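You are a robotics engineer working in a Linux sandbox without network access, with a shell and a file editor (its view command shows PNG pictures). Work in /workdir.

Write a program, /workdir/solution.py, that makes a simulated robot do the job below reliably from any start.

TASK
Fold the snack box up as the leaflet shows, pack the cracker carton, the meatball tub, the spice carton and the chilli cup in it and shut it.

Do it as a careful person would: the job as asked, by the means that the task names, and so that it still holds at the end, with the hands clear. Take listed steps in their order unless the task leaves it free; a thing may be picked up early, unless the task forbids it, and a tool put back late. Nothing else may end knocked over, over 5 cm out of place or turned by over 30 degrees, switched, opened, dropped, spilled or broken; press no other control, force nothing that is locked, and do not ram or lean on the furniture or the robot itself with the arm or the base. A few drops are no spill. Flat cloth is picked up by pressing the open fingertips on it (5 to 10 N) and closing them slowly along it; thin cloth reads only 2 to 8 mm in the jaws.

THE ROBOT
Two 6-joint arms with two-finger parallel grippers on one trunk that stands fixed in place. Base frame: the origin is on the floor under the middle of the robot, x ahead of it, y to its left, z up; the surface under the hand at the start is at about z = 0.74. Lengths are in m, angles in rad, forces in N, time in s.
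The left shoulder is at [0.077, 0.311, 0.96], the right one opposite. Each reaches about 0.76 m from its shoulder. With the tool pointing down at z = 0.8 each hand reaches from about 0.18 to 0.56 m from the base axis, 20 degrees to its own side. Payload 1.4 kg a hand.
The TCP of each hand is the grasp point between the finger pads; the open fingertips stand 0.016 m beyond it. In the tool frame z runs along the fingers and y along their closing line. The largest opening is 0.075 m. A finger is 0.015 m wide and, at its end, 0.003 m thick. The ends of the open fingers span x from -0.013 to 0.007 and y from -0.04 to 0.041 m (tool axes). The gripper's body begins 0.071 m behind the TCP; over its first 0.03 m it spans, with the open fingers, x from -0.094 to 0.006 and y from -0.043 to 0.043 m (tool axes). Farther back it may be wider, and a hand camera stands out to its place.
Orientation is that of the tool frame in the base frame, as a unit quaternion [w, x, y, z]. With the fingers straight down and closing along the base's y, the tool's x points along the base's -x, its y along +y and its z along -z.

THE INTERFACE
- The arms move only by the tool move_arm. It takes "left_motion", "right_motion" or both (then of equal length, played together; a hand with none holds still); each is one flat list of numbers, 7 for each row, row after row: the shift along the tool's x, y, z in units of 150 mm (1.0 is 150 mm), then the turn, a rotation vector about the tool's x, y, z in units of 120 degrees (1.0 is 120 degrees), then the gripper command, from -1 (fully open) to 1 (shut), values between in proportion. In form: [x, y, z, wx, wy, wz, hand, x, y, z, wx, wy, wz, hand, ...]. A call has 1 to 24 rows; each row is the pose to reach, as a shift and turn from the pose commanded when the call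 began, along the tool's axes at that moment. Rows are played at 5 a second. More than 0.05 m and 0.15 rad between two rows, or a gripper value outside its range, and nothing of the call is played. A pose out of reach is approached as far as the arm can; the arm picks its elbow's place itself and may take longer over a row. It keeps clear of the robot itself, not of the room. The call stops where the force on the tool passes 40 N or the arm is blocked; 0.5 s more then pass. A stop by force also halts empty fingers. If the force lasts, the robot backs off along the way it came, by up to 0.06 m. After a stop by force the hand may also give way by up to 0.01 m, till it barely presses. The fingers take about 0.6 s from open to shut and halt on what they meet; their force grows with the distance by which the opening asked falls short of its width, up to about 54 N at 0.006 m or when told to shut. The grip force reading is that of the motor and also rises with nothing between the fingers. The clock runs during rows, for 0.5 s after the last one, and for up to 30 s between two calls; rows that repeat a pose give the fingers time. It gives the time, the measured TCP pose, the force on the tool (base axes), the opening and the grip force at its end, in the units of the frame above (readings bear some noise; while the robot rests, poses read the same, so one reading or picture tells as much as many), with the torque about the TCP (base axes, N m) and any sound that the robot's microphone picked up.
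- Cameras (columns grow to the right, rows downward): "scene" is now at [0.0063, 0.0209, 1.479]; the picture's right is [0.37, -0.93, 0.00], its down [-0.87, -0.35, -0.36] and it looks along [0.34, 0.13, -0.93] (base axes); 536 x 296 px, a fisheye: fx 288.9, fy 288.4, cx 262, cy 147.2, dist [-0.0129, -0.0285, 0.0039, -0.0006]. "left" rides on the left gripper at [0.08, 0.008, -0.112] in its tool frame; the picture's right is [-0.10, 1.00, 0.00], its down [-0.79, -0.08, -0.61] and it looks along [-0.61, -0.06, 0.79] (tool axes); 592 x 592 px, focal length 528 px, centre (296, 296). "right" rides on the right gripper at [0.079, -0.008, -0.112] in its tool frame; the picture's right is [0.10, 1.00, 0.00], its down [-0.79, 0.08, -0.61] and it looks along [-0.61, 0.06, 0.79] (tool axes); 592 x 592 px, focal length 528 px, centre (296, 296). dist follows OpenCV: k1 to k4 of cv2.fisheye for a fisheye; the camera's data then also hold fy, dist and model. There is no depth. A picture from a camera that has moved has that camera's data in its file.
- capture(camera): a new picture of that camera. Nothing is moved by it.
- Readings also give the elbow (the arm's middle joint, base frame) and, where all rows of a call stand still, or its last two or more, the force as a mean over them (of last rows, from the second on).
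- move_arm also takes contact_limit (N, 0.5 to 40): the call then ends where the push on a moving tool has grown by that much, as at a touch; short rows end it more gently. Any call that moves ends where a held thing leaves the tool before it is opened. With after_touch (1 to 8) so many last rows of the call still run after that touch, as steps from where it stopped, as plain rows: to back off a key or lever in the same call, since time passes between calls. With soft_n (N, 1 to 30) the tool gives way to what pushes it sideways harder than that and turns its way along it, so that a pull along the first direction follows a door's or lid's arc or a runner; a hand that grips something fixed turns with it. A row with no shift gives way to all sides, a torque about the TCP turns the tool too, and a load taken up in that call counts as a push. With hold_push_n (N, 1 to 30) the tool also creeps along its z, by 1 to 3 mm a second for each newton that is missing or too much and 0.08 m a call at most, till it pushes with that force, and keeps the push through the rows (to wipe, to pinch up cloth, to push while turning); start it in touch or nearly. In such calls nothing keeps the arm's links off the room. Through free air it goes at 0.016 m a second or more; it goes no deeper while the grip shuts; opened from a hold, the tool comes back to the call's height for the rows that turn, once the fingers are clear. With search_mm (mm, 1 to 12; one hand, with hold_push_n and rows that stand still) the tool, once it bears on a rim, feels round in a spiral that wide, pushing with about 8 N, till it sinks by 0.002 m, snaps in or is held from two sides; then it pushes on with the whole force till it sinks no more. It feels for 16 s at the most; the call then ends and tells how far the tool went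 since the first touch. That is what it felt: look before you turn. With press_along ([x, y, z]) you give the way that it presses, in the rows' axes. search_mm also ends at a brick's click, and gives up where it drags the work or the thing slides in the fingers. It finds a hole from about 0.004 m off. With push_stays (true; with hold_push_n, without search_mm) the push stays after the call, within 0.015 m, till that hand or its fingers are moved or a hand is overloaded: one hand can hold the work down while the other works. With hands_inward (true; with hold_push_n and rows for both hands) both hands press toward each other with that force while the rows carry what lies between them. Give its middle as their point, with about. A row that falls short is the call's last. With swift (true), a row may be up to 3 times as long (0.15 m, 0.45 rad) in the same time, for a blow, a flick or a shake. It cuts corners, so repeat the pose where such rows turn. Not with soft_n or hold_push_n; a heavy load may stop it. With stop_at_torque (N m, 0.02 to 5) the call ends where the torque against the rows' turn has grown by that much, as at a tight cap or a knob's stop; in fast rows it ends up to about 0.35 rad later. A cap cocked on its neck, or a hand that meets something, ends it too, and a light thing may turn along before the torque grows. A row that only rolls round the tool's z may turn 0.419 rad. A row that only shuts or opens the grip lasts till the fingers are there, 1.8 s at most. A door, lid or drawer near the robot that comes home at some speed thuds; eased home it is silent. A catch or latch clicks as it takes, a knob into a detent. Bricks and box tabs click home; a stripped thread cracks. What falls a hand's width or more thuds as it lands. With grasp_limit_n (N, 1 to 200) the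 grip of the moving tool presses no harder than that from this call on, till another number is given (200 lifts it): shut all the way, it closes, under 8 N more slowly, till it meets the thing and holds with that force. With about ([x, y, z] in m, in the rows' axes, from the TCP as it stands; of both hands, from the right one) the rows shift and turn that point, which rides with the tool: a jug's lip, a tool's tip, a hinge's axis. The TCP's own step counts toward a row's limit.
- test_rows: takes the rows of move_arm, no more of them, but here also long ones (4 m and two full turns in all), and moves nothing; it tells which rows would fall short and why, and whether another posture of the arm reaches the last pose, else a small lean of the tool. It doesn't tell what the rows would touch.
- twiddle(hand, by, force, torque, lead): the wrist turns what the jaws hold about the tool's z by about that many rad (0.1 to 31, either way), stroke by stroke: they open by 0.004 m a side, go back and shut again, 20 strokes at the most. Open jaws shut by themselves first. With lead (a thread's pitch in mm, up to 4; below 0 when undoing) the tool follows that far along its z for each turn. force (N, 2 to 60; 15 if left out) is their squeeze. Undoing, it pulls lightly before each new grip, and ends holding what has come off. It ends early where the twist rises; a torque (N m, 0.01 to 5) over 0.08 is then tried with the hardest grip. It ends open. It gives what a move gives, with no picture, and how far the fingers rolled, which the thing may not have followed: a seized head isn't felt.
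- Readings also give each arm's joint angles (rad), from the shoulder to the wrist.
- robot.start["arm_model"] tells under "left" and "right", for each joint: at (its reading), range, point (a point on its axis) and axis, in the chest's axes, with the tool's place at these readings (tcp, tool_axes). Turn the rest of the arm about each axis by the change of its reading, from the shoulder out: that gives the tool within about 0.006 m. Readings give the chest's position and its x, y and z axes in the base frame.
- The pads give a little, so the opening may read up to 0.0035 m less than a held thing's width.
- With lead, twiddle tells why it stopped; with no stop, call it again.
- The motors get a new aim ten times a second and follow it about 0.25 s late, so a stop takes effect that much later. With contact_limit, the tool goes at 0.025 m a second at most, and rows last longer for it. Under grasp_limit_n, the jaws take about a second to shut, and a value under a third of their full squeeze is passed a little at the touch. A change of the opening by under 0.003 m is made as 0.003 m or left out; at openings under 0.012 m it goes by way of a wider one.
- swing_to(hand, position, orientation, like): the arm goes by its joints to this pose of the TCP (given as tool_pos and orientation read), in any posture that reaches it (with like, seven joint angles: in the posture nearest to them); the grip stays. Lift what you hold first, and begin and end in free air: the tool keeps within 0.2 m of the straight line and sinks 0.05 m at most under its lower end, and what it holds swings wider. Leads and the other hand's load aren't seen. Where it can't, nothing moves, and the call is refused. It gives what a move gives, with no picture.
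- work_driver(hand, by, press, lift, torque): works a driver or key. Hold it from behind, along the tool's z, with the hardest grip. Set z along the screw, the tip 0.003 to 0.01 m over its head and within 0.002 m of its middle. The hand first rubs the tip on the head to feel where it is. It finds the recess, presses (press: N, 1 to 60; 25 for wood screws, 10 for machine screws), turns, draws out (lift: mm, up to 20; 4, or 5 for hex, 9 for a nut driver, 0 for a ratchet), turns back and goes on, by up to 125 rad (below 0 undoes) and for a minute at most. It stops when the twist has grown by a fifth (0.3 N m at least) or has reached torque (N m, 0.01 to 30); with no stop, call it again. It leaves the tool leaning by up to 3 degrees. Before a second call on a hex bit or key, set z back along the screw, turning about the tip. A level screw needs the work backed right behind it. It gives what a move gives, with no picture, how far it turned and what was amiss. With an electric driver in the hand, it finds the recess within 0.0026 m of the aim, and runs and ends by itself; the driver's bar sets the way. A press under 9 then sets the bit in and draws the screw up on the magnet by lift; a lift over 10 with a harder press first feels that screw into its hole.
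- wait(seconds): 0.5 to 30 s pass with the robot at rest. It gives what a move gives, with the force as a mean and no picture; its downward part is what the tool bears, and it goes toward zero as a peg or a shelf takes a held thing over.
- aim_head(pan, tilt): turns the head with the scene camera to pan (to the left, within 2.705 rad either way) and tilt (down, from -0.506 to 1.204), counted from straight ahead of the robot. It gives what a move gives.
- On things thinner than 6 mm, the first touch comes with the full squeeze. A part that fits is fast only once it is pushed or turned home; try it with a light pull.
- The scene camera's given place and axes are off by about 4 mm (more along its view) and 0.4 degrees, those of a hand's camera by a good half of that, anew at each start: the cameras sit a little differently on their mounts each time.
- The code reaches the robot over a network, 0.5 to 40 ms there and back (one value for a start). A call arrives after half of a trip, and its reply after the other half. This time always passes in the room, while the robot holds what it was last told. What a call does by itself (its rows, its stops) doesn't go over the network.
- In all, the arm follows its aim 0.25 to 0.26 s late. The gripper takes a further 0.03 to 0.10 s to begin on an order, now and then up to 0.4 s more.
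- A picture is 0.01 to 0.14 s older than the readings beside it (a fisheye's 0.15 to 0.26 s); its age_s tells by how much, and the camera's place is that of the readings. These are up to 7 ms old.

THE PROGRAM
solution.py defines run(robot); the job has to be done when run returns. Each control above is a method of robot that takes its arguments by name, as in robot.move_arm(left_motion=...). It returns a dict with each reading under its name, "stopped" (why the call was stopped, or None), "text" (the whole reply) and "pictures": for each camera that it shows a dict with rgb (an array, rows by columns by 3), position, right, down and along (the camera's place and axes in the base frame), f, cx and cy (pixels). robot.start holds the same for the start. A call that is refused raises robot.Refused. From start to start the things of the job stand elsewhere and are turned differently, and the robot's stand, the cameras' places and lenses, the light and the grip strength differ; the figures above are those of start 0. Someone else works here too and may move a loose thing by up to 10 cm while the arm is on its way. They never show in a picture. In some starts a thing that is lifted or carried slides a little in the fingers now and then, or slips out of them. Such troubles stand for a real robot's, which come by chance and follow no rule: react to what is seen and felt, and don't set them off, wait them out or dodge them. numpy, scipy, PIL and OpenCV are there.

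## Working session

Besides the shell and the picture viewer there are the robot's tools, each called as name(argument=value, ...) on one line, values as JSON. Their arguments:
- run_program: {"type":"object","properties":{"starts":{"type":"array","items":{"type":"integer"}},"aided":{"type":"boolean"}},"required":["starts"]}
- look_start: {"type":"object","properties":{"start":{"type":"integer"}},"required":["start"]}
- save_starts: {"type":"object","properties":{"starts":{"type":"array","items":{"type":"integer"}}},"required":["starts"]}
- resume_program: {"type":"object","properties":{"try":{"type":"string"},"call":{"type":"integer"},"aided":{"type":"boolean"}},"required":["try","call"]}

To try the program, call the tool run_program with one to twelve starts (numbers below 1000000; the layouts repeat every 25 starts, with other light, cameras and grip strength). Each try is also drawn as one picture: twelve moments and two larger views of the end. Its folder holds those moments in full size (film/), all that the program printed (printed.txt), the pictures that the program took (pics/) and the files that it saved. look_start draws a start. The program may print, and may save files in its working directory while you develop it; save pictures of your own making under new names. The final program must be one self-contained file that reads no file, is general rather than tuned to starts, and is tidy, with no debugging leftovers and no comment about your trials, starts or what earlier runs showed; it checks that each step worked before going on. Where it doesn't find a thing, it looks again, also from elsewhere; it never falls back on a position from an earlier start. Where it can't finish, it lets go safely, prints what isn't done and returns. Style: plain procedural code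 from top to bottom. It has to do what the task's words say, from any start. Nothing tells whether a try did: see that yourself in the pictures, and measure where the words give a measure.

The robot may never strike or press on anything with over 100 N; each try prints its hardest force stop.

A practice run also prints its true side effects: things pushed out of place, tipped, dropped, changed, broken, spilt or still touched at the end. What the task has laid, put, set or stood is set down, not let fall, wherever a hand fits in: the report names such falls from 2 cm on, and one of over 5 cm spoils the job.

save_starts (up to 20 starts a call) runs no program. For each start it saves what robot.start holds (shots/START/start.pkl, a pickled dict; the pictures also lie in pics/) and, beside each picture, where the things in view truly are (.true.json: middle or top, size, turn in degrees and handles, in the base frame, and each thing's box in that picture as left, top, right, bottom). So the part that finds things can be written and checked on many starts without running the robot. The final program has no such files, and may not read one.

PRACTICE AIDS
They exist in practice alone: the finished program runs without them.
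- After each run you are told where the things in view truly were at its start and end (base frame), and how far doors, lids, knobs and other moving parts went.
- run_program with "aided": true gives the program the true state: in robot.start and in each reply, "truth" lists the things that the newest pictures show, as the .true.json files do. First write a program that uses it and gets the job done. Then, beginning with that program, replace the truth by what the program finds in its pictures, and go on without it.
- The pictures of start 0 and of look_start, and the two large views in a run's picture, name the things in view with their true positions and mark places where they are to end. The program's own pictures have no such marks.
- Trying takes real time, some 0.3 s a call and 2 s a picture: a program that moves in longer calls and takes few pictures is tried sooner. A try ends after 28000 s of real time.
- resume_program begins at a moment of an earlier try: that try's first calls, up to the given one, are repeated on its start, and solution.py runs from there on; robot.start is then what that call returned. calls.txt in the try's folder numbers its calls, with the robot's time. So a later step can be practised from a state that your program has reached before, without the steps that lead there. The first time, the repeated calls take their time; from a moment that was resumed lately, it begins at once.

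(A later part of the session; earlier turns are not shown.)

```bash
cd /workdir; ls; ls exp src tools; cat go.sh; cat src/a_arm.py
```

```text
exp
go.sh
pics
runs
shots
solution.py
src
start0
tmp
tools
exp:
__pycache__
dev.py
e1.py
e10.py
e11.py
e12.py
e2.py
e3.py
e4.py
e5.py
e6.py
e7.py
e8.py
e9.py
f1.py
f2.py
f3.py
g1.py
g2.py
g3.py
g4.py
g5.py
g6.py
g7.py
g8.py
h1.py
h2.py
h3.py
h4.py
h5.py
h6.py
h7.py
h8.py
h9.py
lib.py
ops.py

src:
a_arm.py
b_box.py
d_fold.py

tools:
__pycache__
ba.py
bodyfit.py
cal1.py
cal2.py
cal3.py
cal5.py
cal6.py
cal7.py
crop.py
dry.py
dv.py
edgefit.py
fixv.py
flatfit.py
geom.py
guard.py
guardfit.py
kin.py
kin0.py
last.sh
lay2.py
layouts.py
lg.sh
mkcal.py
ov.py
pics.py
pl.py
stiff.py
t.py
tips.py
#!/bin/bash
cd /workdir; cp exp/$1.py solution.py; DRY=1 python3 tools/dry.py 2>&1 | tail -${2:-15} | cut -c1-200
"""Fold the snack box as its leaflet shows, pack the four goods in it and shut it.

Lengths are in mm, angles in degrees (joint angles in rad), forces in N.
The box frame has its origin under the middle of the box's base, y toward the front wall and z up.
"""
import cv2
import numpy as np
from scipy.spatial.transform import Rotation

HANDS = ("left", "right")
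S = {}  # the robot, its last readings and all that has been measured so far

# ------------------------------------------------------------------ frames

X, Y, Z = np.eye(3)


def vec(*values):
    return np.array(values, float)


def unit(v):
    return v / np.maximum(np.linalg.norm(v, axis=-1, keepdims=True), 1e-9)


def spin(rotvec):
    return cv2.Rodrigues(np.array(rotvec, float))[0]


def unspin(matrix):
    return Rotation.from_matrix(matrix).as_rotvec()


def rot(axis, degrees):
    return spin(np.radians(degrees) * np.asarray(axis, float))


def heading(degrees):
    return vec(np.cos(np.radians(degrees)), np.sin(np.radians(degrees)), 0)


def bearing(v):
    return np.degrees(np.arctan2(v[1], v[0]))


def wrap(degrees, period=360):
    return (degrees + period / 2) % period - period / 2


# ------------------------------------------------------------------ arm model

SIDE = {"left": 1, "right": -1}
JOINT_LOW = vec(-2.583, -1.535, 0.035, -1.535, 0.035, -2.059)
JOINT_HIGH = vec(3.019, 2.059, 3.054, 1.535, 3.106, 2.059)
JOINT_POINTS = vec([60, 0, -40.9], [80, 0, 0], [80, 0, 264], [325, 0, 324], [399, 0, 324], [434.4, 0, 324])
LINK_MASS = vec(0, 1.47, 0.98, 0.47, 0.40, 0.6)
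LINK_MIDDLE = vec([60, 0, 0], [80, 0, 130], [200, 0, 320], [380, 0, 375], [400, 0, 324], [480, 0, 315])
STIFFNESS = vec(80, 80, 80, 10, 10, 10)  # N m per rad
USUAL_LAG = np.radians([0.2, 0.65, 0.45, 0.45, 0.45, 0.4])  # by which friction holds a joint back
MOST_SHIFT, MOST_TURN = 108, 0.35  # with its command farther off than this, the arm counts as blocked
DOWN = np.diag([-1.0, 1, -1])
FINGER_END = 16  # beyond the TCP
OPEN = 75


def shoulder(hand):
    return vec(60, 300 * SIDE[hand], 960)


def links(hand, q):
    """Joint points, joint axes, link frames, TCP and tool axes at these joint angles."""
    s = SIDE[hand]
    turn, shift = np.eye(3), vec(0, 300 * s, 960)
    points, axes, frames = [], [], []
    for point, axis, angle in zip(JOINT_POINTS, (-s * Z, Y, Y, Y, s * Z, -s * X), q - vec(0, 0, 1, 0, 1, 0) * np.pi / 2):
        points.append(turn @ point + shift)
        axes.append(turn @ axis)
        turn = turn @ spin(axis * angle)
        shift = points[-1] - turn @ point
        frames.append((turn, shift))
    return np.array(points), np.array(axes), frames, turn @ vec(565.4, 0, 280) + shift, turn @ rot(Y, 90)


def joints_at(hand, tcp, axes):
    """Joint angles for a tool pose; the elbow comes out straight where the pose is too far away."""
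    s = SIDE[hand]
    wrist = tcp - axes @ vec(44, 0, 166.4) - shoulder(hand)
    yaw = np.arctan2(wrist[1], wrist[0])
    local = spin(-yaw * Z) @ axes
    sway = np.arcsin(np.clip(local[1, 2], -1, 1))
    pitch = (np.arctan2(-local[2, 2], local[0, 2]) + np.pi / 2) % (2 * np.pi) - np.pi / 2
    out, up = np.hypot(*wrist[:2]) - 20 - 74 * np.cos(pitch), wrist[2] + 74 * np.sin(pitch)
    far, upper, fore = np.hypot(out, up), 264, np.hypot(245, 60)
    elbow = np.pi - np.arccos(np.clip((upper**2 + fore**2 - far**2) / (2 * upper * fore), -1, 1)) + np.arctan2(60, 245)
    lift = np.arctan2(out, up) - np.arccos(np.clip((upper**2 + far**2 - fore**2) / (2 * upper * far), -1, 1))
    rest = (spin(pitch * Y) @ spin(sway * Z)).T @ local
    roll = np.arctan2(rest[2, 1], rest[1, 1])
    return vec(-s * yaw, lift, elbow, pitch - lift - elbow + np.pi / 2, np.pi / 2 + s * sway, -s * roll)


def weight_torques(hand, q):
    points, axes, frames, _, _ = links(hand, q)
    middles = np.array([turn @ middle + shift for (turn, shift), middle in zip(frames, LINK_MIDDLE)])
    return vec(*[axes[j] @ np.cross(LINK_MASS[j:] @ (middles[j:] - points[j]), -0.00981 * Z) for j in range(6)])


def true_pose(hand, q, errors=None):
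    """Where the tool truly is. errors: joint offsets, joint flex, the base's shift and turn."""
    e = S["errors"][hand] if errors is None else errors
    tcp, axes = links(hand, q + e[0:6] + e[6:12] * weight_torques(hand, q))[3:]
    tilt = spin(e[15:18])
    return shoulder(hand) + tilt @ (tcp - shoulder(hand)) + e[12:15], tilt @ axes


def true_joints(hand, tcp, axes):
    """The joint readings at which the tool truly has this pose."""
    e = S["errors"][hand]
    back = spin(-e[15:18])
    q = joints_at(hand, shoulder(hand) + back @ (tcp - e[12:15] - shoulder(hand)), back @ axes) - e[0:6]
    return q - e[6:12] * weight_torques(hand, q)


# ------------------------------------------------------------------ moving
#
# An aim tells where a fingertip is to be: the middle between the fingertips (finger 0), or the
# inner edge of the one on the tool's +y or -y side (finger 1 or -1), and with what force it pushes.
# The jaws are told to shut by squeeze beyond the width that they are expected to have.


def aim(tip, axes, width=0, finger=0, force=(0, 0, 0), squeeze=0):
    return {"tip": vec(*tip), "axes": axes, "width": width, "finger": finger, "force": vec(*force), "squeeze": squeeze}


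def tip_offset(width, finger):
    return vec(0, finger * width / 2, FINGER_END)


def tcp_of(goal):
    return goal["tip"] - goal["axes"] @ tip_offset(goal["width"], goal["finger"])


def joints_for(hand, goal):
    return true_joints(hand, tcp_of(goal), goal["axes"])


def spare(hand, goal):
    """How far (rad) the arm stays from its limits at this aim."""
    q = joints_for(hand, goal)
    return min((q - JOINT_LOW).min(), (JOINT_HIGH - q).min(), (q[2] - 0.4) / 2)


def read_pose(hand):
    w, *xyz = S["reply"][hand + "_orientation"]
    return 1000 * vec(*S["reply"][hand + "_tool_pos"]), Rotation.from_quat([*xyz, w]).as_matrix()


def read_joints(hand):
    return joints_at(hand, *read_pose(hand))


def read_width(hand):
    return 1000 * S["reply"][hand + "_gripper_width"]


def read_tip(hand, finger=0):
    tcp, axes = true_pose(hand, read_joints(hand))
    return tcp + axes @ tip_offset(read_width(hand), finger)


def leverage(hand, q, width, finger):
    """Joint torques per newton at the fingertip."""
    points, axes, _, tcp, tool = links(hand, q)
    return np.cross(axes, tcp + tool @ tip_offset(width, finger) - points) / 1000


def read_push(hand, finger=0):
    """The force that the fingertip exerts, from how far the soft joints trail their command."""
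    q, trust = read_joints(hand), vec(1, 0.7, 1, 8, 8, 8)
    torques = STIFFNESS * (joints_at(hand, *S["sent"][hand]) - S["sense"][hand] * S["lag"][hand] - q)
    return np.linalg.lstsq(leverage(hand, q, read_width(hand), finger) * trust[:, None], torques * trust, rcond=None)[0]


def call(name, **arguments):
    reply = getattr(S["robot"], name)(**arguments)
    if "left_tool_pos" in reply:
        S["reply"] = reply
    return reply


def adopt(hand, width):
    """Make the pose at which the arm stands its command."""
    S["sent"][hand], S["sense"][hand] = read_pose(hand), np.zeros(6)
    tcp, axes = true_pose(hand, read_joints(hand))
    S["aim"][hand] = aim(tcp + FINGER_END * axes[:, 2], axes, width)
    try:
        call("swing_to", hand=hand, position=S["reply"][hand + "_tool_pos"], orientation=S["reply"][hand + "_orientation"])
    except S["robot"].Refused:
        pass


def steps(start, goals, step, turn):
    """The aims from start through the goals, at most step and turn apart."""
    way = []
    for goal in goals:
        first = tcp_of(start) + start["axes"] @ tip_offset(start["width"], goal["finger"])
        about = unspin(start["axes"].T @ goal["axes"])
        far = max(np.linalg.norm(goal["tip"] - first), np.linalg.norm(tcp_of(goal) - tcp_of(start)))
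        pushed = np.linalg.norm(goal["force"] - start["force"])
        count = int(np.ceil(max(far / step, np.degrees(np.linalg.norm(about)) / turn, pushed / 5, 0.01) - 1e-3))
        for t in np.arange(1, count + 1) / count:
            way.append(aim(first + t * (goal["tip"] - first), start["axes"] @ spin(t * about),
                           start["width"] + t * (goal["width"] - start["width"]), goal["finger"],
                           start["force"] + t * (goal["force"] - start["force"]), goal["squeeze"]))
        start = goal
    return way


def commands(hand, way):
    """Tool poses to command along the way, led on by what friction and the wanted force take from the joints."""
    poses, before = [], read_joints(hand)
    for goal in way:
        q = joints_for(hand, goal)
        S["sense"][hand] = np.clip(S["sense"][hand] + (q - before) / vec(1, 1, 1, 2, 2, 2) / 0.0006, -1, 1)
        load = leverage(hand, q, goal["width"], goal["finger"]) @ goal["force"] / STIFFNESS
        tcp, axes = links(hand, q + load)[3:]
        first, frame = links(hand, q)[3:]
        load /= max(1, np.linalg.norm(tcp - first) / MOST_SHIFT, np.linalg.norm(unspin(frame.T @ axes)) / MOST_TURN)
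        poses.append(links(hand, q + S["sense"][hand] * S["lag"][hand] + load)[3:])
        before = q
    return poses


def play(ways, **options):
    """Take one or both hands along ways of equal length. Returns why they were stopped, or None."""
    poses = {hand: [S["sent"][hand]] + commands(hand, way) for hand, way in ways.items()}
    rows = []
    for i in range(len(next(iter(ways.values())))):
        legs = {hand: (p[i + 1][0] - p[i][0], unspin(p[i][1].T @ p[i + 1][1])) for hand, p in poses.items()}
        count = 1 + int(max(max(np.linalg.norm(shift) / 48, np.linalg.norm(about) / 0.145) for shift, about in legs.values()))
        for t in np.arange(1, count + 1) / count:
            rows.append({hand: (poses[hand][i][0] + t * shift, poses[hand][i][1] @ spin(t * about), ways[hand][i])
                         for hand, (shift, about) in legs.items()})
    for first in range(0, len(rows), 24):
        motions = {hand + "_motion": [] for hand in ways}
        for row in rows[first:first + 24]:
            for hand, (tcp, axes, goal) in row.items():
                origin, frame = S["sent"][hand]
                grip = np.clip(1 - 2 * (goal["width"] - goal["squeeze"]) / OPEN, -1, 1)
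                motions[hand + "_motion"] += vec(*((tcp - origin) @ frame / 150), *np.degrees(unspin(frame.T @ axes)) / 120, grip).tolist()
        reply = call("move_arm", **motions, **options)
        stopped = reply["stopped"] or ("out of reach" if "out of reach" in reply["text"] else None)
        for hand, (tcp, axes, goal) in row.items():
            S["sent"][hand], S["aim"][hand] = (tcp, axes), goal
            if stopped:
                adopt(hand, goal["width"] - goal["squeeze"])
        if stopped:
            return stopped
    return None


def move(hand, goals, step=25, turn=5.5, rest=0, **options):
    way = steps(S["aim"][hand], goals, step, turn)
    return play({hand: way + way[-1:] * rest}, **options)


def across(v, goal):
    """What is left of v beside the direction in which the aim pushes."""
    return v - unit(goal["force"]) * (v @ unit(goal["force"]))


def work(ways, firm=6, close=2):
    """Take the soft arms along their ways against what they meet, step by step.

    Each hand pushes as its aim says and, across that, with up to firm more to keep to its way.
    Returns how far the hands stay from the last aims.
    """
    for left in range(len(next(iter(ways.values()))), 0, -1):
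        goals = {hand: way[-left] for hand, way in ways.items()}
        for _ in range(4):
            extra = {hand: across(read_push(hand, goal["finger"]), goal) for hand, goal in goals.items()}
            play({hand: [dict(goal, force=goal["force"] + unit(extra[hand]) * min(firm, np.linalg.norm(extra[hand])))]
                  for hand, goal in goals.items()})
            miss = max(np.linalg.norm(across(read_tip(hand, goal["finger"]) - goal["tip"], goal)) for hand, goal in goals.items())
            if miss < (close if left == 1 else 6):
                break
        S["aim"].update(goals)
        if miss > 14:
            break
    return miss


def swing(hand, *goals):
    """Go through free air by the joints; the grip stays."""
    q, way, now = joints_for(hand, S["aim"][hand]), [], S["aim"][hand]
    for goal in goals:
        first, q = q, joints_for(hand, goal)
        count = 1 + int(np.linalg.norm((q - first) * vec(1.4, 1.4, 1.2, 1, 1, 1)) / 0.14)
        for t in np.arange(1, count + 1) / count:
            tcp, axes = true_pose(hand, first + t * (q - first))
            way.append(aim(tcp + FINGER_END * axes[:, 2], axes, now["width"], squeeze=now["squeeze"]))
    return play({hand: way})


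def lean(toward, by, roll=0):
    """Tool axes with the gripper's body leant toward a bearing; at roll 0 the +y finger is on that side."""
    return rot(Z, toward) @ rot(Y, by) @ rot(Z, roll - 90) @ DOWN


def begin(robot):
    S.update(robot=robot, reply=robot.start, sent={}, aim={})
    S["errors"] = {hand: np.zeros(24) for hand in HANDS}
    S["lag"] = {hand: USUAL_LAG.copy() for hand in HANDS}
    S["sense"] = {hand: np.zeros(6) for hand in HANDS}
    for hand in HANDS:
        adopt(hand, OPEN)
```

```bash
cd /workdir; cat src/b_box.py src/d_fold.py exp/dev.py exp/ops.py
```

```text
# ------------------------------------------------------------------ the box

BASE_X, BASE_Y = 91.5, 81.5
EAR_Y, WALL_Y, TOP_Y = 78.2, 130.6, 137.5
WING_X, FLAP_Y = 87.0, 284.0
TABLE = 740


def mirrored(half):
    return half + [(-x, y) for x, y in half[::-1]]


def panel_table():
    """name: parent, a point of its crease, the way it extends when flat, its outline in the flat blank."""
    table = {
        "base": (None, (0, 0), (0, 1), mirrored([(BASE_X, BASE_Y), (BASE_X, -BASE_Y)])),
        "front wall": ("base", (0, BASE_Y), (0, 1), mirrored([(92.9, WALL_Y), (92.9, BASE_Y)])),
        "wall top": ("front wall", (0, WALL_Y), (0, 1), mirrored([(88.5, TOP_Y), (88.9, WALL_Y)])),
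        "inner wall": ("wall top", (0, TOP_Y), (0, 1), mirrored(
            [(34, 183.5), (35, 186.5), (67.5, 186.5), (68.5, 183.5), (85.7, 183.5), (88.5, TOP_Y)])),
        "back wall": ("base", (0, -BASE_Y), (0, -1), mirrored([(BASE_X, -BASE_Y), (BASE_X, -WALL_Y)])),
        "lid": ("back wall", (0, -WALL_Y), (0, -1), mirrored([(WING_X, -WALL_Y), (WING_X, -FLAP_Y)])),
        "flap": ("lid", (0, -FLAP_Y), (0, -1), mirrored([(82.1, -FLAP_Y), (70.4, -324.7)])),
    }
    for end, s in ENDS.items():
        for name, parent, crease, out, outline in (
                (" side", "base", (BASE_X, 0), (1, 0),
                 [(BASE_X, EAR_Y), (140.4, EAR_Y), (140.4, -EAR_Y), (BASE_X, -EAR_Y)]),
                (" front ear", end + " side", (0, EAR_Y), (0, 1),
                 [(94.7, EAR_Y), (94.7, 137.3), (128.4, 137.3), (138.5, 117.1), (138.4, EAR_Y)]),
                (" back ear", end + " side", (0, -EAR_Y), (0, -1),
                 [(138.4, -EAR_Y), (138.5, -115), (128.4, -135.1), (94.6, -135.1), (94.6, -EAR_Y)]),
                (" wing", "lid", (WING_X, 0), (1, 0),
                 [(WING_X, -137.1), (99.3, -141), (110.3, -152), (119.3, -165.6), (127.8, -182.5), (127.8, -261.5),
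                  (WING_X, -277.5)])):
            table[end + name] = (parent, (s * crease[0], crease[1]), (s * out[0], out[1]),
                                 [(s * x, y) for x, y in outline[::s]])
    return table


ENDS = {"far": 1, "near": -1}
PANELS = panel_table()
CREASES = list(PANELS)[1:]


def panel_frames(angles):
    """For each panel, the turn and shift that take the flat blank's points to their place in the box frame."""
    frames = {"base": (np.eye(3), np.zeros(3))}
    for name in CREASES:
        parent, crease, out, _ = PANELS[name]
        turn, shift = frames[parent]
        fold, pivot = rot(np.cross([*out, 0], Z), angles[name]), vec(*crease, 1)
        frames[name] = turn @ fold, shift + turn @ (pivot - fold @ pivot)
    return frames


def on_panel(name, point, changes=None):
    """Box-frame place of a point of the flat blank, as the box stands or with some angles changed."""
    turn, shift = panel_frames({**S["angles"], **(changes or {})})[name]
    return turn @ np.array(point, float) + shift


def from_box(point):
    origin, yaw = S["box"]
    return origin + rot(Z, yaw) @ np.array(point, float)


def to_box(point):
    origin, yaw = S["box"]
    return (point - origin) @ rot(Z, yaw)


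def at(tip, axes, width=0, finger=0, force=(0, 0, 0), squeeze=0):
    """An aim given in the box frame."""
    turn = rot(Z, S["box"][1])
    return aim(from_box(tip), turn @ axes, width, finger, turn @ vec(*force), squeeze)


def tilted(x, y, closing):
    """Tool axes leant toward +x and +y by these angles, the +y finger lying toward the bearing closing."""
    z = -unit(vec(np.tan(np.radians(x)), np.tan(np.radians(y)), 1))
    across = unit(np.cross(heading(closing), z))
    return np.c_[across, np.cross(z, across), z]


def pinching(name, point, axes, changes=None, width=2, squeeze=4, force=(0, 0, 0)):
    """The aim that has the jaws round a panel; point and axes are given on the flat blank."""
    turn, shift = panel_frames({**S["angles"], **(changes or {})})[name]
    return at(turn @ vec(*point, 1) + shift, turn @ axes, width, 0, force, squeeze)


def facing(along, closing):
    """Tool axes from the direction of the fingers and that of the +y finger."""
    return np.c_[np.cross(closing, along), closing, along]


# ------------------------------------------------------------------ pressing and sliding


def press(hand, spot, axes, force, width=0, height=2):
    """From above the spot (box frame), come down on it lightly and then bear on it."""
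    move(hand, [at([*spot, height + 15], axes, width)])
    move(hand, [at([*spot, height - 1], axes, width), at([*spot, height], axes, width, 0, (0, 0, -force))], step=6)


def lift_off(hand, by=30):
    """Take the load off where the fingertips stand, then raise them."""
    goal = S["aim"][hand]
    tip = read_tip(hand, goal["finger"])
    move(hand, [aim(tip + up * Z, goal["axes"], goal["width"], goal["finger"]) for up in (0, 4, by)], step=15)


def slide(hands, origin, yaw):
    """Slide the box to a new place under the hands that bear on it."""
    first, first_yaw = S["box"]
    held = {hand: (to_box(read_tip(hand)) * [1, 1, 0] + [0, 0, 2], S["aim"][hand]) for hand in hands}
    count = 2 + int(max(np.linalg.norm(origin - first), 4 * abs(yaw - first_yaw)) / 10)
    ways = {hand: [] for hand in hands}
    for t in np.arange(1, count + 1) / count:
        S["box"] = first + t * (origin - first), first_yaw + t * (yaw - first_yaw)
        for hand, (spot, goal) in held.items():
            ways[hand].append(dict(goal, tip=from_box(spot)))
    work(ways)
"""dev harness: loads src/*.py into one namespace, logs calls, saves state after every call so a run can be resumed"""
import sys,glob,pickle,copy,traceback,time,os
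for _f in sorted(glob.glob('/workdir/src/*.py')): exec(compile(open(_f).read(),_f,'exec'),globals())
np.set_printoptions(precision=1,suppress=True,linewidth=200)
D={'n':0,'log':[],'truth':{},'marks':{}}
SH={'right side':'Sn','left side':'Sf','right front ear':'Efn','left front ear':'Eff','right back ear':'Ebn','left back ear':'Ebf','front wall':'FW','wall top':'WT','inner wall':'IW','back wall':'BW','lid':'L','lid flap':'LF','right lid wing':'Wn','left lid wing':'Wf'}
_call=call
def call(name,**a):
    r=_call(name,**a)
    if name!='test_rows': D['n']+=1
    for t in r.get('truth',[]): D['truth'][t['name']]=dict(t,n=D['n'])
    e={k:v for k,v in r.items() if k not in('pictures','arm_model','truth','text')}; e.update(n=D['n'],name=name,truth=dict(D['truth']),args=a,sent0=dict(S['sent']))
    D['log'].append(e)
    if name in('move_arm','swing_to','wait'):
        for l in r['text'].split('\n'):
            if l and not l.startswith(('left_','right_','chest','head','time_s','left joints','right joints','truth','stops so far')): print('  >>',D['n'],l[:160])
    return r
def mark(tag=''):
    """a resumable moment"""
    D['marks'][D['n']]=copy.deepcopy(({k:v for k,v in S.items() if k not in('robot','reply')},{k:v for k,v in S['reply'].items() if k not in('pictures','text','truth')},D['truth'])); print('MARK',D['n'],tag,'t=%.0f'%S['reply']['time_s'])
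def start(robot,at=None):
    sys.stdout=open('log.txt','w',buffering=1); D.update(n=0,log=[],truth={},marks={})
    if at is None: begin(robot)
    else:
        D['marks']={k:v for k,v in pickle.load(open(glob.glob(f'/workdir/runs/{at[0]}*')[0]+'/marks.pkl','rb')).items() if k<=at[1]}
        s,r,t=copy.deepcopy(D['marks'][at[1]]); S.update(s); S.update(robot=robot,reply=robot.start if 'left_tool_pos' in robot.start else r); D.update(n=at[1],truth=t)
    for t in robot.start.get('truth',[]): D['truth'][t['name']]=dict(t,n=D['n'])
def finish():
    if sys.exc_info()[0]: print(traceback.format_exc()[-900:])
    mark('end'); pickle.dump(D['marks'],open('marks.pkl','wb')); pickle.dump(D['log'],open('log.pkl','wb'))
def true_angles(): return {v:D['truth']['snack box '+k]['now'] for k,v in SH.items() if 'snack box '+k in D['truth']}
def true_box():
    b=D['truth']['snack box']; return vec(b['centre'][0]*1000,b['centre'][1]*1000,740),wrap(b['yaw']-180)
def angles():
    b=D['truth'].get('snack box'); T=D['truth']
    return ' '.join(f"{v}={T['snack box '+k]['now']:.0f}{'' if T['snack box '+k]['n']==D['n'] else '?'}" for k,v in SH.items() if 'snack box '+k in T and abs(T['snack box '+k]['now'])>0.5)+(f" box {b['centre'][0]*1000:.0f} {b['centre'][1]*1000:.0f} {b['centre'][2]*1000-741:.0f} y{wrap(b['yaw']-180):.0f} t{b['tilt']}" if b else '')
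def rep(h,tag='',finger=0):
    o,y=S.get('box',(vec(0,0,740),0)); B=rot(Z,y)
    print(D['n'],tag,h[0],'tip',(read_tip(h,finger)-o)@B,'F',read_push(h,finger)@B,'w %.1f'%read_width(h),S['reply'][h+'_grasp_force'],'|',angles())
def cap(c): return call('capture',camera=c)
NM={'Sn':'near side','Sf':'far side','Efn':'near front ear','Eff':'far front ear','Ebn':'near back ear','Ebf':'far back ear','FW':'front wall','WT':'wall top','IW':'inner wall','BW':'back wall','L':'lid','LF':'flap','Wn':'near wing','Wf':'far wing'}
def truth(pic=None):
    "take box pose and angles from the newest truth"
    if pic: cap(pic)
    S['box']=true_box(); S.setdefault('angles',{n:0 for n in CREASES}); S['angles'].update({NM[k]:v for k,v in true_angles().items()})
PARK={'left':aim([250,500,980],lean(225,15,-90),75),'right':aim([200,-600,980],lean(115,15,-90),75)}
if os.environ.get('DRY'):
    import guard as _G
    _play=play
    def play(ways,**o):
        gp=lambda g:(tcp_of(g)/1000,g['axes'],g['width']/1000); worst=99
        for i in range(len(next(iter(ways.values())))):
            g={h:ways[h][i] if h in ways else S['aim'][h] for h in HANDS}
            try: worst=min(worst,_G.armgap(gp(g['left']),gp(g['right'])))
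            except TypeError: pass
        if worst<20: print('call',D['n']+1,[f'{f.name}:{f.lineno}' for f in traceback.extract_stack()[-4:-1]],'true gap %.0f'%worst,file=sys.stderr)
        return _play(ways,**o)
from dev import *
def edge_frame(name,along):
    "points by their distance outward from the crease and their height; the bearing outward; the panel's length and slope"
    _,crease,out,outline=PANELS[name]; out=vec(*out,0); hinge=vec(*crease,0)@out; L=(np.array(outline)@out[:2]).max(); th=S['angles'][name]
    if name=='inner wall': L=183.5; hinge=WALL_Y; th+=S['angles']['wall top']
    return (lambda u,z:out*(hinge+u)+np.cross(Z,out)*along+z*Z),out,hinge,L-hinge,th
def reach(h,g,up=50):
    swing(h,dict(g,tip=g['tip']+up*Z))
def stroke(h,name,along,roll,N=200,Fd=21,amax=28,turn=5,a0=-3):
    pt,out,hinge,L,th=edge_frame(name,along); az=bearing(out); f=-1 if roll==0 else 1
    R=lambda a:lean(az,-a,roll); e=L*np.cos(np.radians(th)); w=min(74,e+28); s=w-e-5; F=-Fd*Z-out; a=a0
    g=at(pt(-s,25),R(a),w,f); swing(h,dict(g,tip=g['tip']+50*Z))
    move(h,[g],rest=2,grasp_limit_n=N)
    move(h,[at(pt(-s,4),R(a),w,f),at(pt(-s,2),R(a),w,f,F/5),at(pt(-s,2),R(a),w,f,F)],step=7); rep(h,'in',f)
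    place=lambda:to_box(read_tip(h,f))@out-hinge
    while S['reply'][h+'_grasp_force']<7 and w>e+6:
        u=place(); w-=3.2
        move(h,[at(pt(u,2),R(a),w,f,F)],rest=1); print('  a %.1f in %.1f out %.1f grip %.1f'%(a,place(),place()+read_width(h)-e,S['reply'][h+'_grasp_force']))
        if place()-u>1.5: a+=0.7
    u=place(); w=read_width(h)
    play({h:[at(pt(u+2.5*k,2),R(a+(amax-a)*k/4),w-1-3.2*k,f,F) for k in(1,2,3,4)]}); rep(h,'up',f)
    t=to_box(read_tip(h,f))*[1,1,0]; w=read_width(h); a=amax
    move(h,[at(t+2*Z,R(a),w+3,f,(0,0,-6)),at(t+2*Z,R(a),w+8,f),at(t+25*Z,R(a),w+8,f),at(t+60*Z,R(0),w+8,f)],step=15); print('rest',angles()); truth()
OTHER={'left':'right','right':'left'}
def both(h,way,**k):
    m=work({h:way,OTHER[h]:[S['aim'][OTHER[h]]]*len(way)},**k); rep(h,'miss %.1f'%m,way[-1]['finger']); return m
def sweep(h,name,along,roll,N=5,w=60):
    pt,out,hinge,L,th=edge_frame(name,along); az=bearing(out); f=1 if roll==0 else -1
    c=lambda a:np.cos(np.radians(a)); s=lambda a:np.sin(np.radians(a))
    R=lean(az,5,roll); z0=max(1.5,L*s(th)-12)
    move(h,[at(pt(L*c(th)+10,50),R,w,f),at(pt(L*c(th)+10,z0+8),R,w,f)]); move(h,[at(pt(L*c(th)+10,z0),R,w,f)],step=4)
    move(h,[at(pt(L*c(th),z0),R,w,f,-N*out)],step=4); rep(h,'edge',f)
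    both(h,[at(pt(L*c(a),z0+L*(s(a)-s(th))),R,w,f,-N*c(a)*(c(a)*out+s(a)*Z)) for a in np.linspace(th,65,7)[1:]],close=6)
    both(h,[at(pt(38*c(a)+s(a),1+38*s(a)-c(a)),lean(az,0,roll),w,f) for a in(75,90,105,120,132,142)])
    move(h,[at(pt(38*c(a)+s(a),1+38*s(a)-c(a)),lean(az,0,roll),w,f) for a in(130,110,90,70)],step=5)
    move(h,[at(pt(16,65),lean(az,0,roll),w,f)]); print('rest',angles()); truth()
def hold(h,spot,axes,F=12,w=0):
    swing(h,at([*spot,70],axes,w)); press(h,spot,axes,F,w)
def park(h):
    lift_off(h,70); swing(h,PARK[h])
def ratchet(h,name,along,roll,N=6,Fd=16,amax=45):
    pt,out,hinge,L,th=edge_frame(name,along); az=bearing(out); f=-1 if roll==0 else 1
    R=lambda a:lean(az,-a,roll); reach_=L*np.cos(np.radians(th)); s=min(20,66-reach_); w=min(74,s+reach_+8)
    swing(h,at(pt(-s,70),R(0),w,f)); move(h,[at(pt(-s,60),R(0),w,f)],rest=2,grasp_limit_n=N)
    move(h,[at(pt(-s,12),R(0),w,f)]); move(h,[at(pt(-s,2),R(0),w,f,(0,0,-4)),at(pt(-s,2),R(-2),w,f,(0,0,-Fd))],step=5); rep(h,'in',f)
    move(h,[at(pt(-s,2),R(-2),s+reach_,f,(0,0,-Fd),8)],rest=3); rep(h,'shut',f)
    for a in list(np.linspace(0,amax,4)[1:])+[amax]*4:
        w=read_width(h); u=to_box(read_tip(h,f))@out-hinge
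        move(h,[at(pt(u,2),R(a),max(w-5,2),f,(0,0,-Fd),10)],rest=1); rep(h,a,f)
        if a==amax and read_width(h)>w-2: break
    t=to_box(read_tip(h,f))*[1,1,0]; w=read_width(h)
    move(h,[at(t+2*Z,R(a),w+3,f,(0,0,-6)),at(t+2*Z,R(a/2),min(w+20,74),f,(0,0,-4)),at(t+2*Z,R(0),min(w+40,74),f),at(t+60*Z,R(0),min(w+40,74),f)],step=15); print('rest',angles()); truth()
CAM={'left':(vec(80,8,-112),unit(vec(-0.61,-0.06,0.79)),unit(vec(-0.10,1,0))),'right':(vec(79,-8,-112),unit(vec(-0.61,0.06,0.79)),unit(vec(0.10,1,0)))}
def view(h,target,toward,elev,dist,flip=False):
    "aim that has the camera look at the target (box frame) from a bearing and elevation"
    d=-(heading(toward)*np.cos(np.radians(elev))+Z*np.sin(np.radians(elev))); r=unit(np.cross(d,Z))*(-1 if flip else 1)
    p,a,rt=CAM[h]; rt=unit(rt-a*(rt@a)); R=np.c_[r,np.cross(d,r),d]@np.c_[rt,np.cross(a,rt),a].T
    return at(vec(*target)-d*dist-R@p+R[:,2]*16,R,75)
def raise_edge(h,name,along,roll,N=7,w=62,tilt=6,top=40):
    pt,out,hinge,L,th=edge_frame(name,along); az=bearing(out); f=1 if roll==0 else -1
    c=lambda a:np.cos(np.radians(a)); s=lambda a:np.sin(np.radians(a)); o=OTHER[h]
    R=lean(az,tilt,roll); e=L*c(th)
    move(h,[at(pt(e+8,50),R,w,f),at(pt(e+8,10),R,w,f)])
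    move(h,[at(pt(e+8,-1),R,w,f),at(pt(e+8,0),R,w,f,(0,0,-1.5)),at(pt(e,0),R,w,f,-1.5*Z-3*out),at(pt(e,0),R,w,f,-1*Z-N*out)],step=5); rep(h,'edge',f)
    for a in np.linspace(th,top,6)[1:]:
        both(h,[at(pt(L*c(a),L*(s(a)-s(th))),R,w,f,-N*(c(a)*out+s(a)*Z))],close=6,firm=5)
    both(h,[at(pt(L*c(a),L*(s(a)-s(th))-3),R,w,f,-n*(c(a)*out+s(a)*Z)) for a,n in ((50,5),(60,3),(68,1))],close=6)
    both(h,[at(pt(38*c(a)+s(a),1+38*s(a)-c(a)),lean(az,0,roll),w,f) for a in(80,95,110,122,132,142)])
    move(h,[at(pt(38*c(a)+s(a),1+38*s(a)-c(a)),lean(az,0,roll),w,f) for a in(130,110,90,70)],step=5)
    move(h,[at(pt(16,65),lean(az,0,roll),w,f)]); print('rest',angles()); truth()

def carry(h,s,origin,yaw,roll,y=0):
    "move the box by a side wall"
    R=lean(0,0,roll); p=on_panel('far side' if s>0 else 'near side',[s*118,y,1]); p[2]=22
    swing(h,at(p+60*Z,R,40)); move(h,[at(p+55*Z,R,40)],rest=1); move(h,[at(p,R,40)])
    p[0]=s*91.5
    move(h,[at(p,R,2,0,squeeze=4)],rest=3,grasp_limit_n=15); rep(h,'held')
    S['box']=(origin,yaw); move(h,[at(p,R,2,0,squeeze=4)],step=15); work({h:[at(p,R,2,0,squeeze=4)]}); rep(h,'moved')
    move(h,[at(p,R,15),at(p,R,30),at(p+60*Z,R,30)]); truth('scene'); print(angles())

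def tip_up(h,inner,outer,out,roll,grip,Fd,tilts,first=-3.5,w=74,slack=4):
    "inner finger on the card, outer one beyond the edge; shut and tip the hand over the inner fingertip"
    az=bearing(out); f=-1 if roll==0 else 1; R=lambda a:lean(az,-a,roll)
    w=min(74,(outer-inner)@out+slack); g=at(inner+23*Z,R(first),w,f)
    if np.linalg.norm(g['tip']-S['aim'][h]['tip'])>90: swing(h,dict(g,tip=g['tip']+40*Z))
    move(h,[g],rest=2,grasp_limit_n=grip)
    move(h,[at(inner+3*Z,R(first),w,f),at(inner,R(first),w,f,(0,0,-min(6,Fd)))],step=7); rep(h,'down',f)
    mid=to_box(read_tip(h)); mid[2]=inner[2]; w=(outer-inner)@out
    move(h,[at(mid,R(first),w,0,(0,0,-min(6,Fd)),w)],rest=5); rep(h,'shut',f)
    for a in tilts:
        p=to_box(read_tip(h,f)); p[2]=inner[2]; w=read_width(h)
        move(h,[at(p,R(a),w,f,(0,0,-Fd),w+5)],turn=4); rep(h,a,f)
        if S['reply'][h+'_grasp_force']<2.5 or read_width(h)<w-12: break
    t=to_box(read_tip(h,f)); t[2]=2; w=read_width(h)
    move(h,[at(t,R(a),w+3,f,(0,0,-min(6,Fd))),at(t,R(a),min(74,w+8),f),at(t+30*Z,R(a),min(74,w+8),f),at(t+50*Z,R(0),min(74,w+8),f)],step=15); print('rest',angles()); truth()

def shove(h,way,most=10,close=4,tries=4):
    "push along each aim's force direction, harder until the tip gets there"
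    need=np.linalg.norm(way[0]['force'])
    for g in way:
        n=unit(g['force'])
        for _ in range(tries):
            play({h:[dict(g,force=n*need)]})
            miss=(g['tip']-read_tip(h,g['finger']))@n
            need=np.clip(need+0.2*miss,0,most)
            if miss<close: break
        if miss>14: break
    rep(h,'need %.1f miss %.1f'%(need,miss),g['finger']); return miss
```

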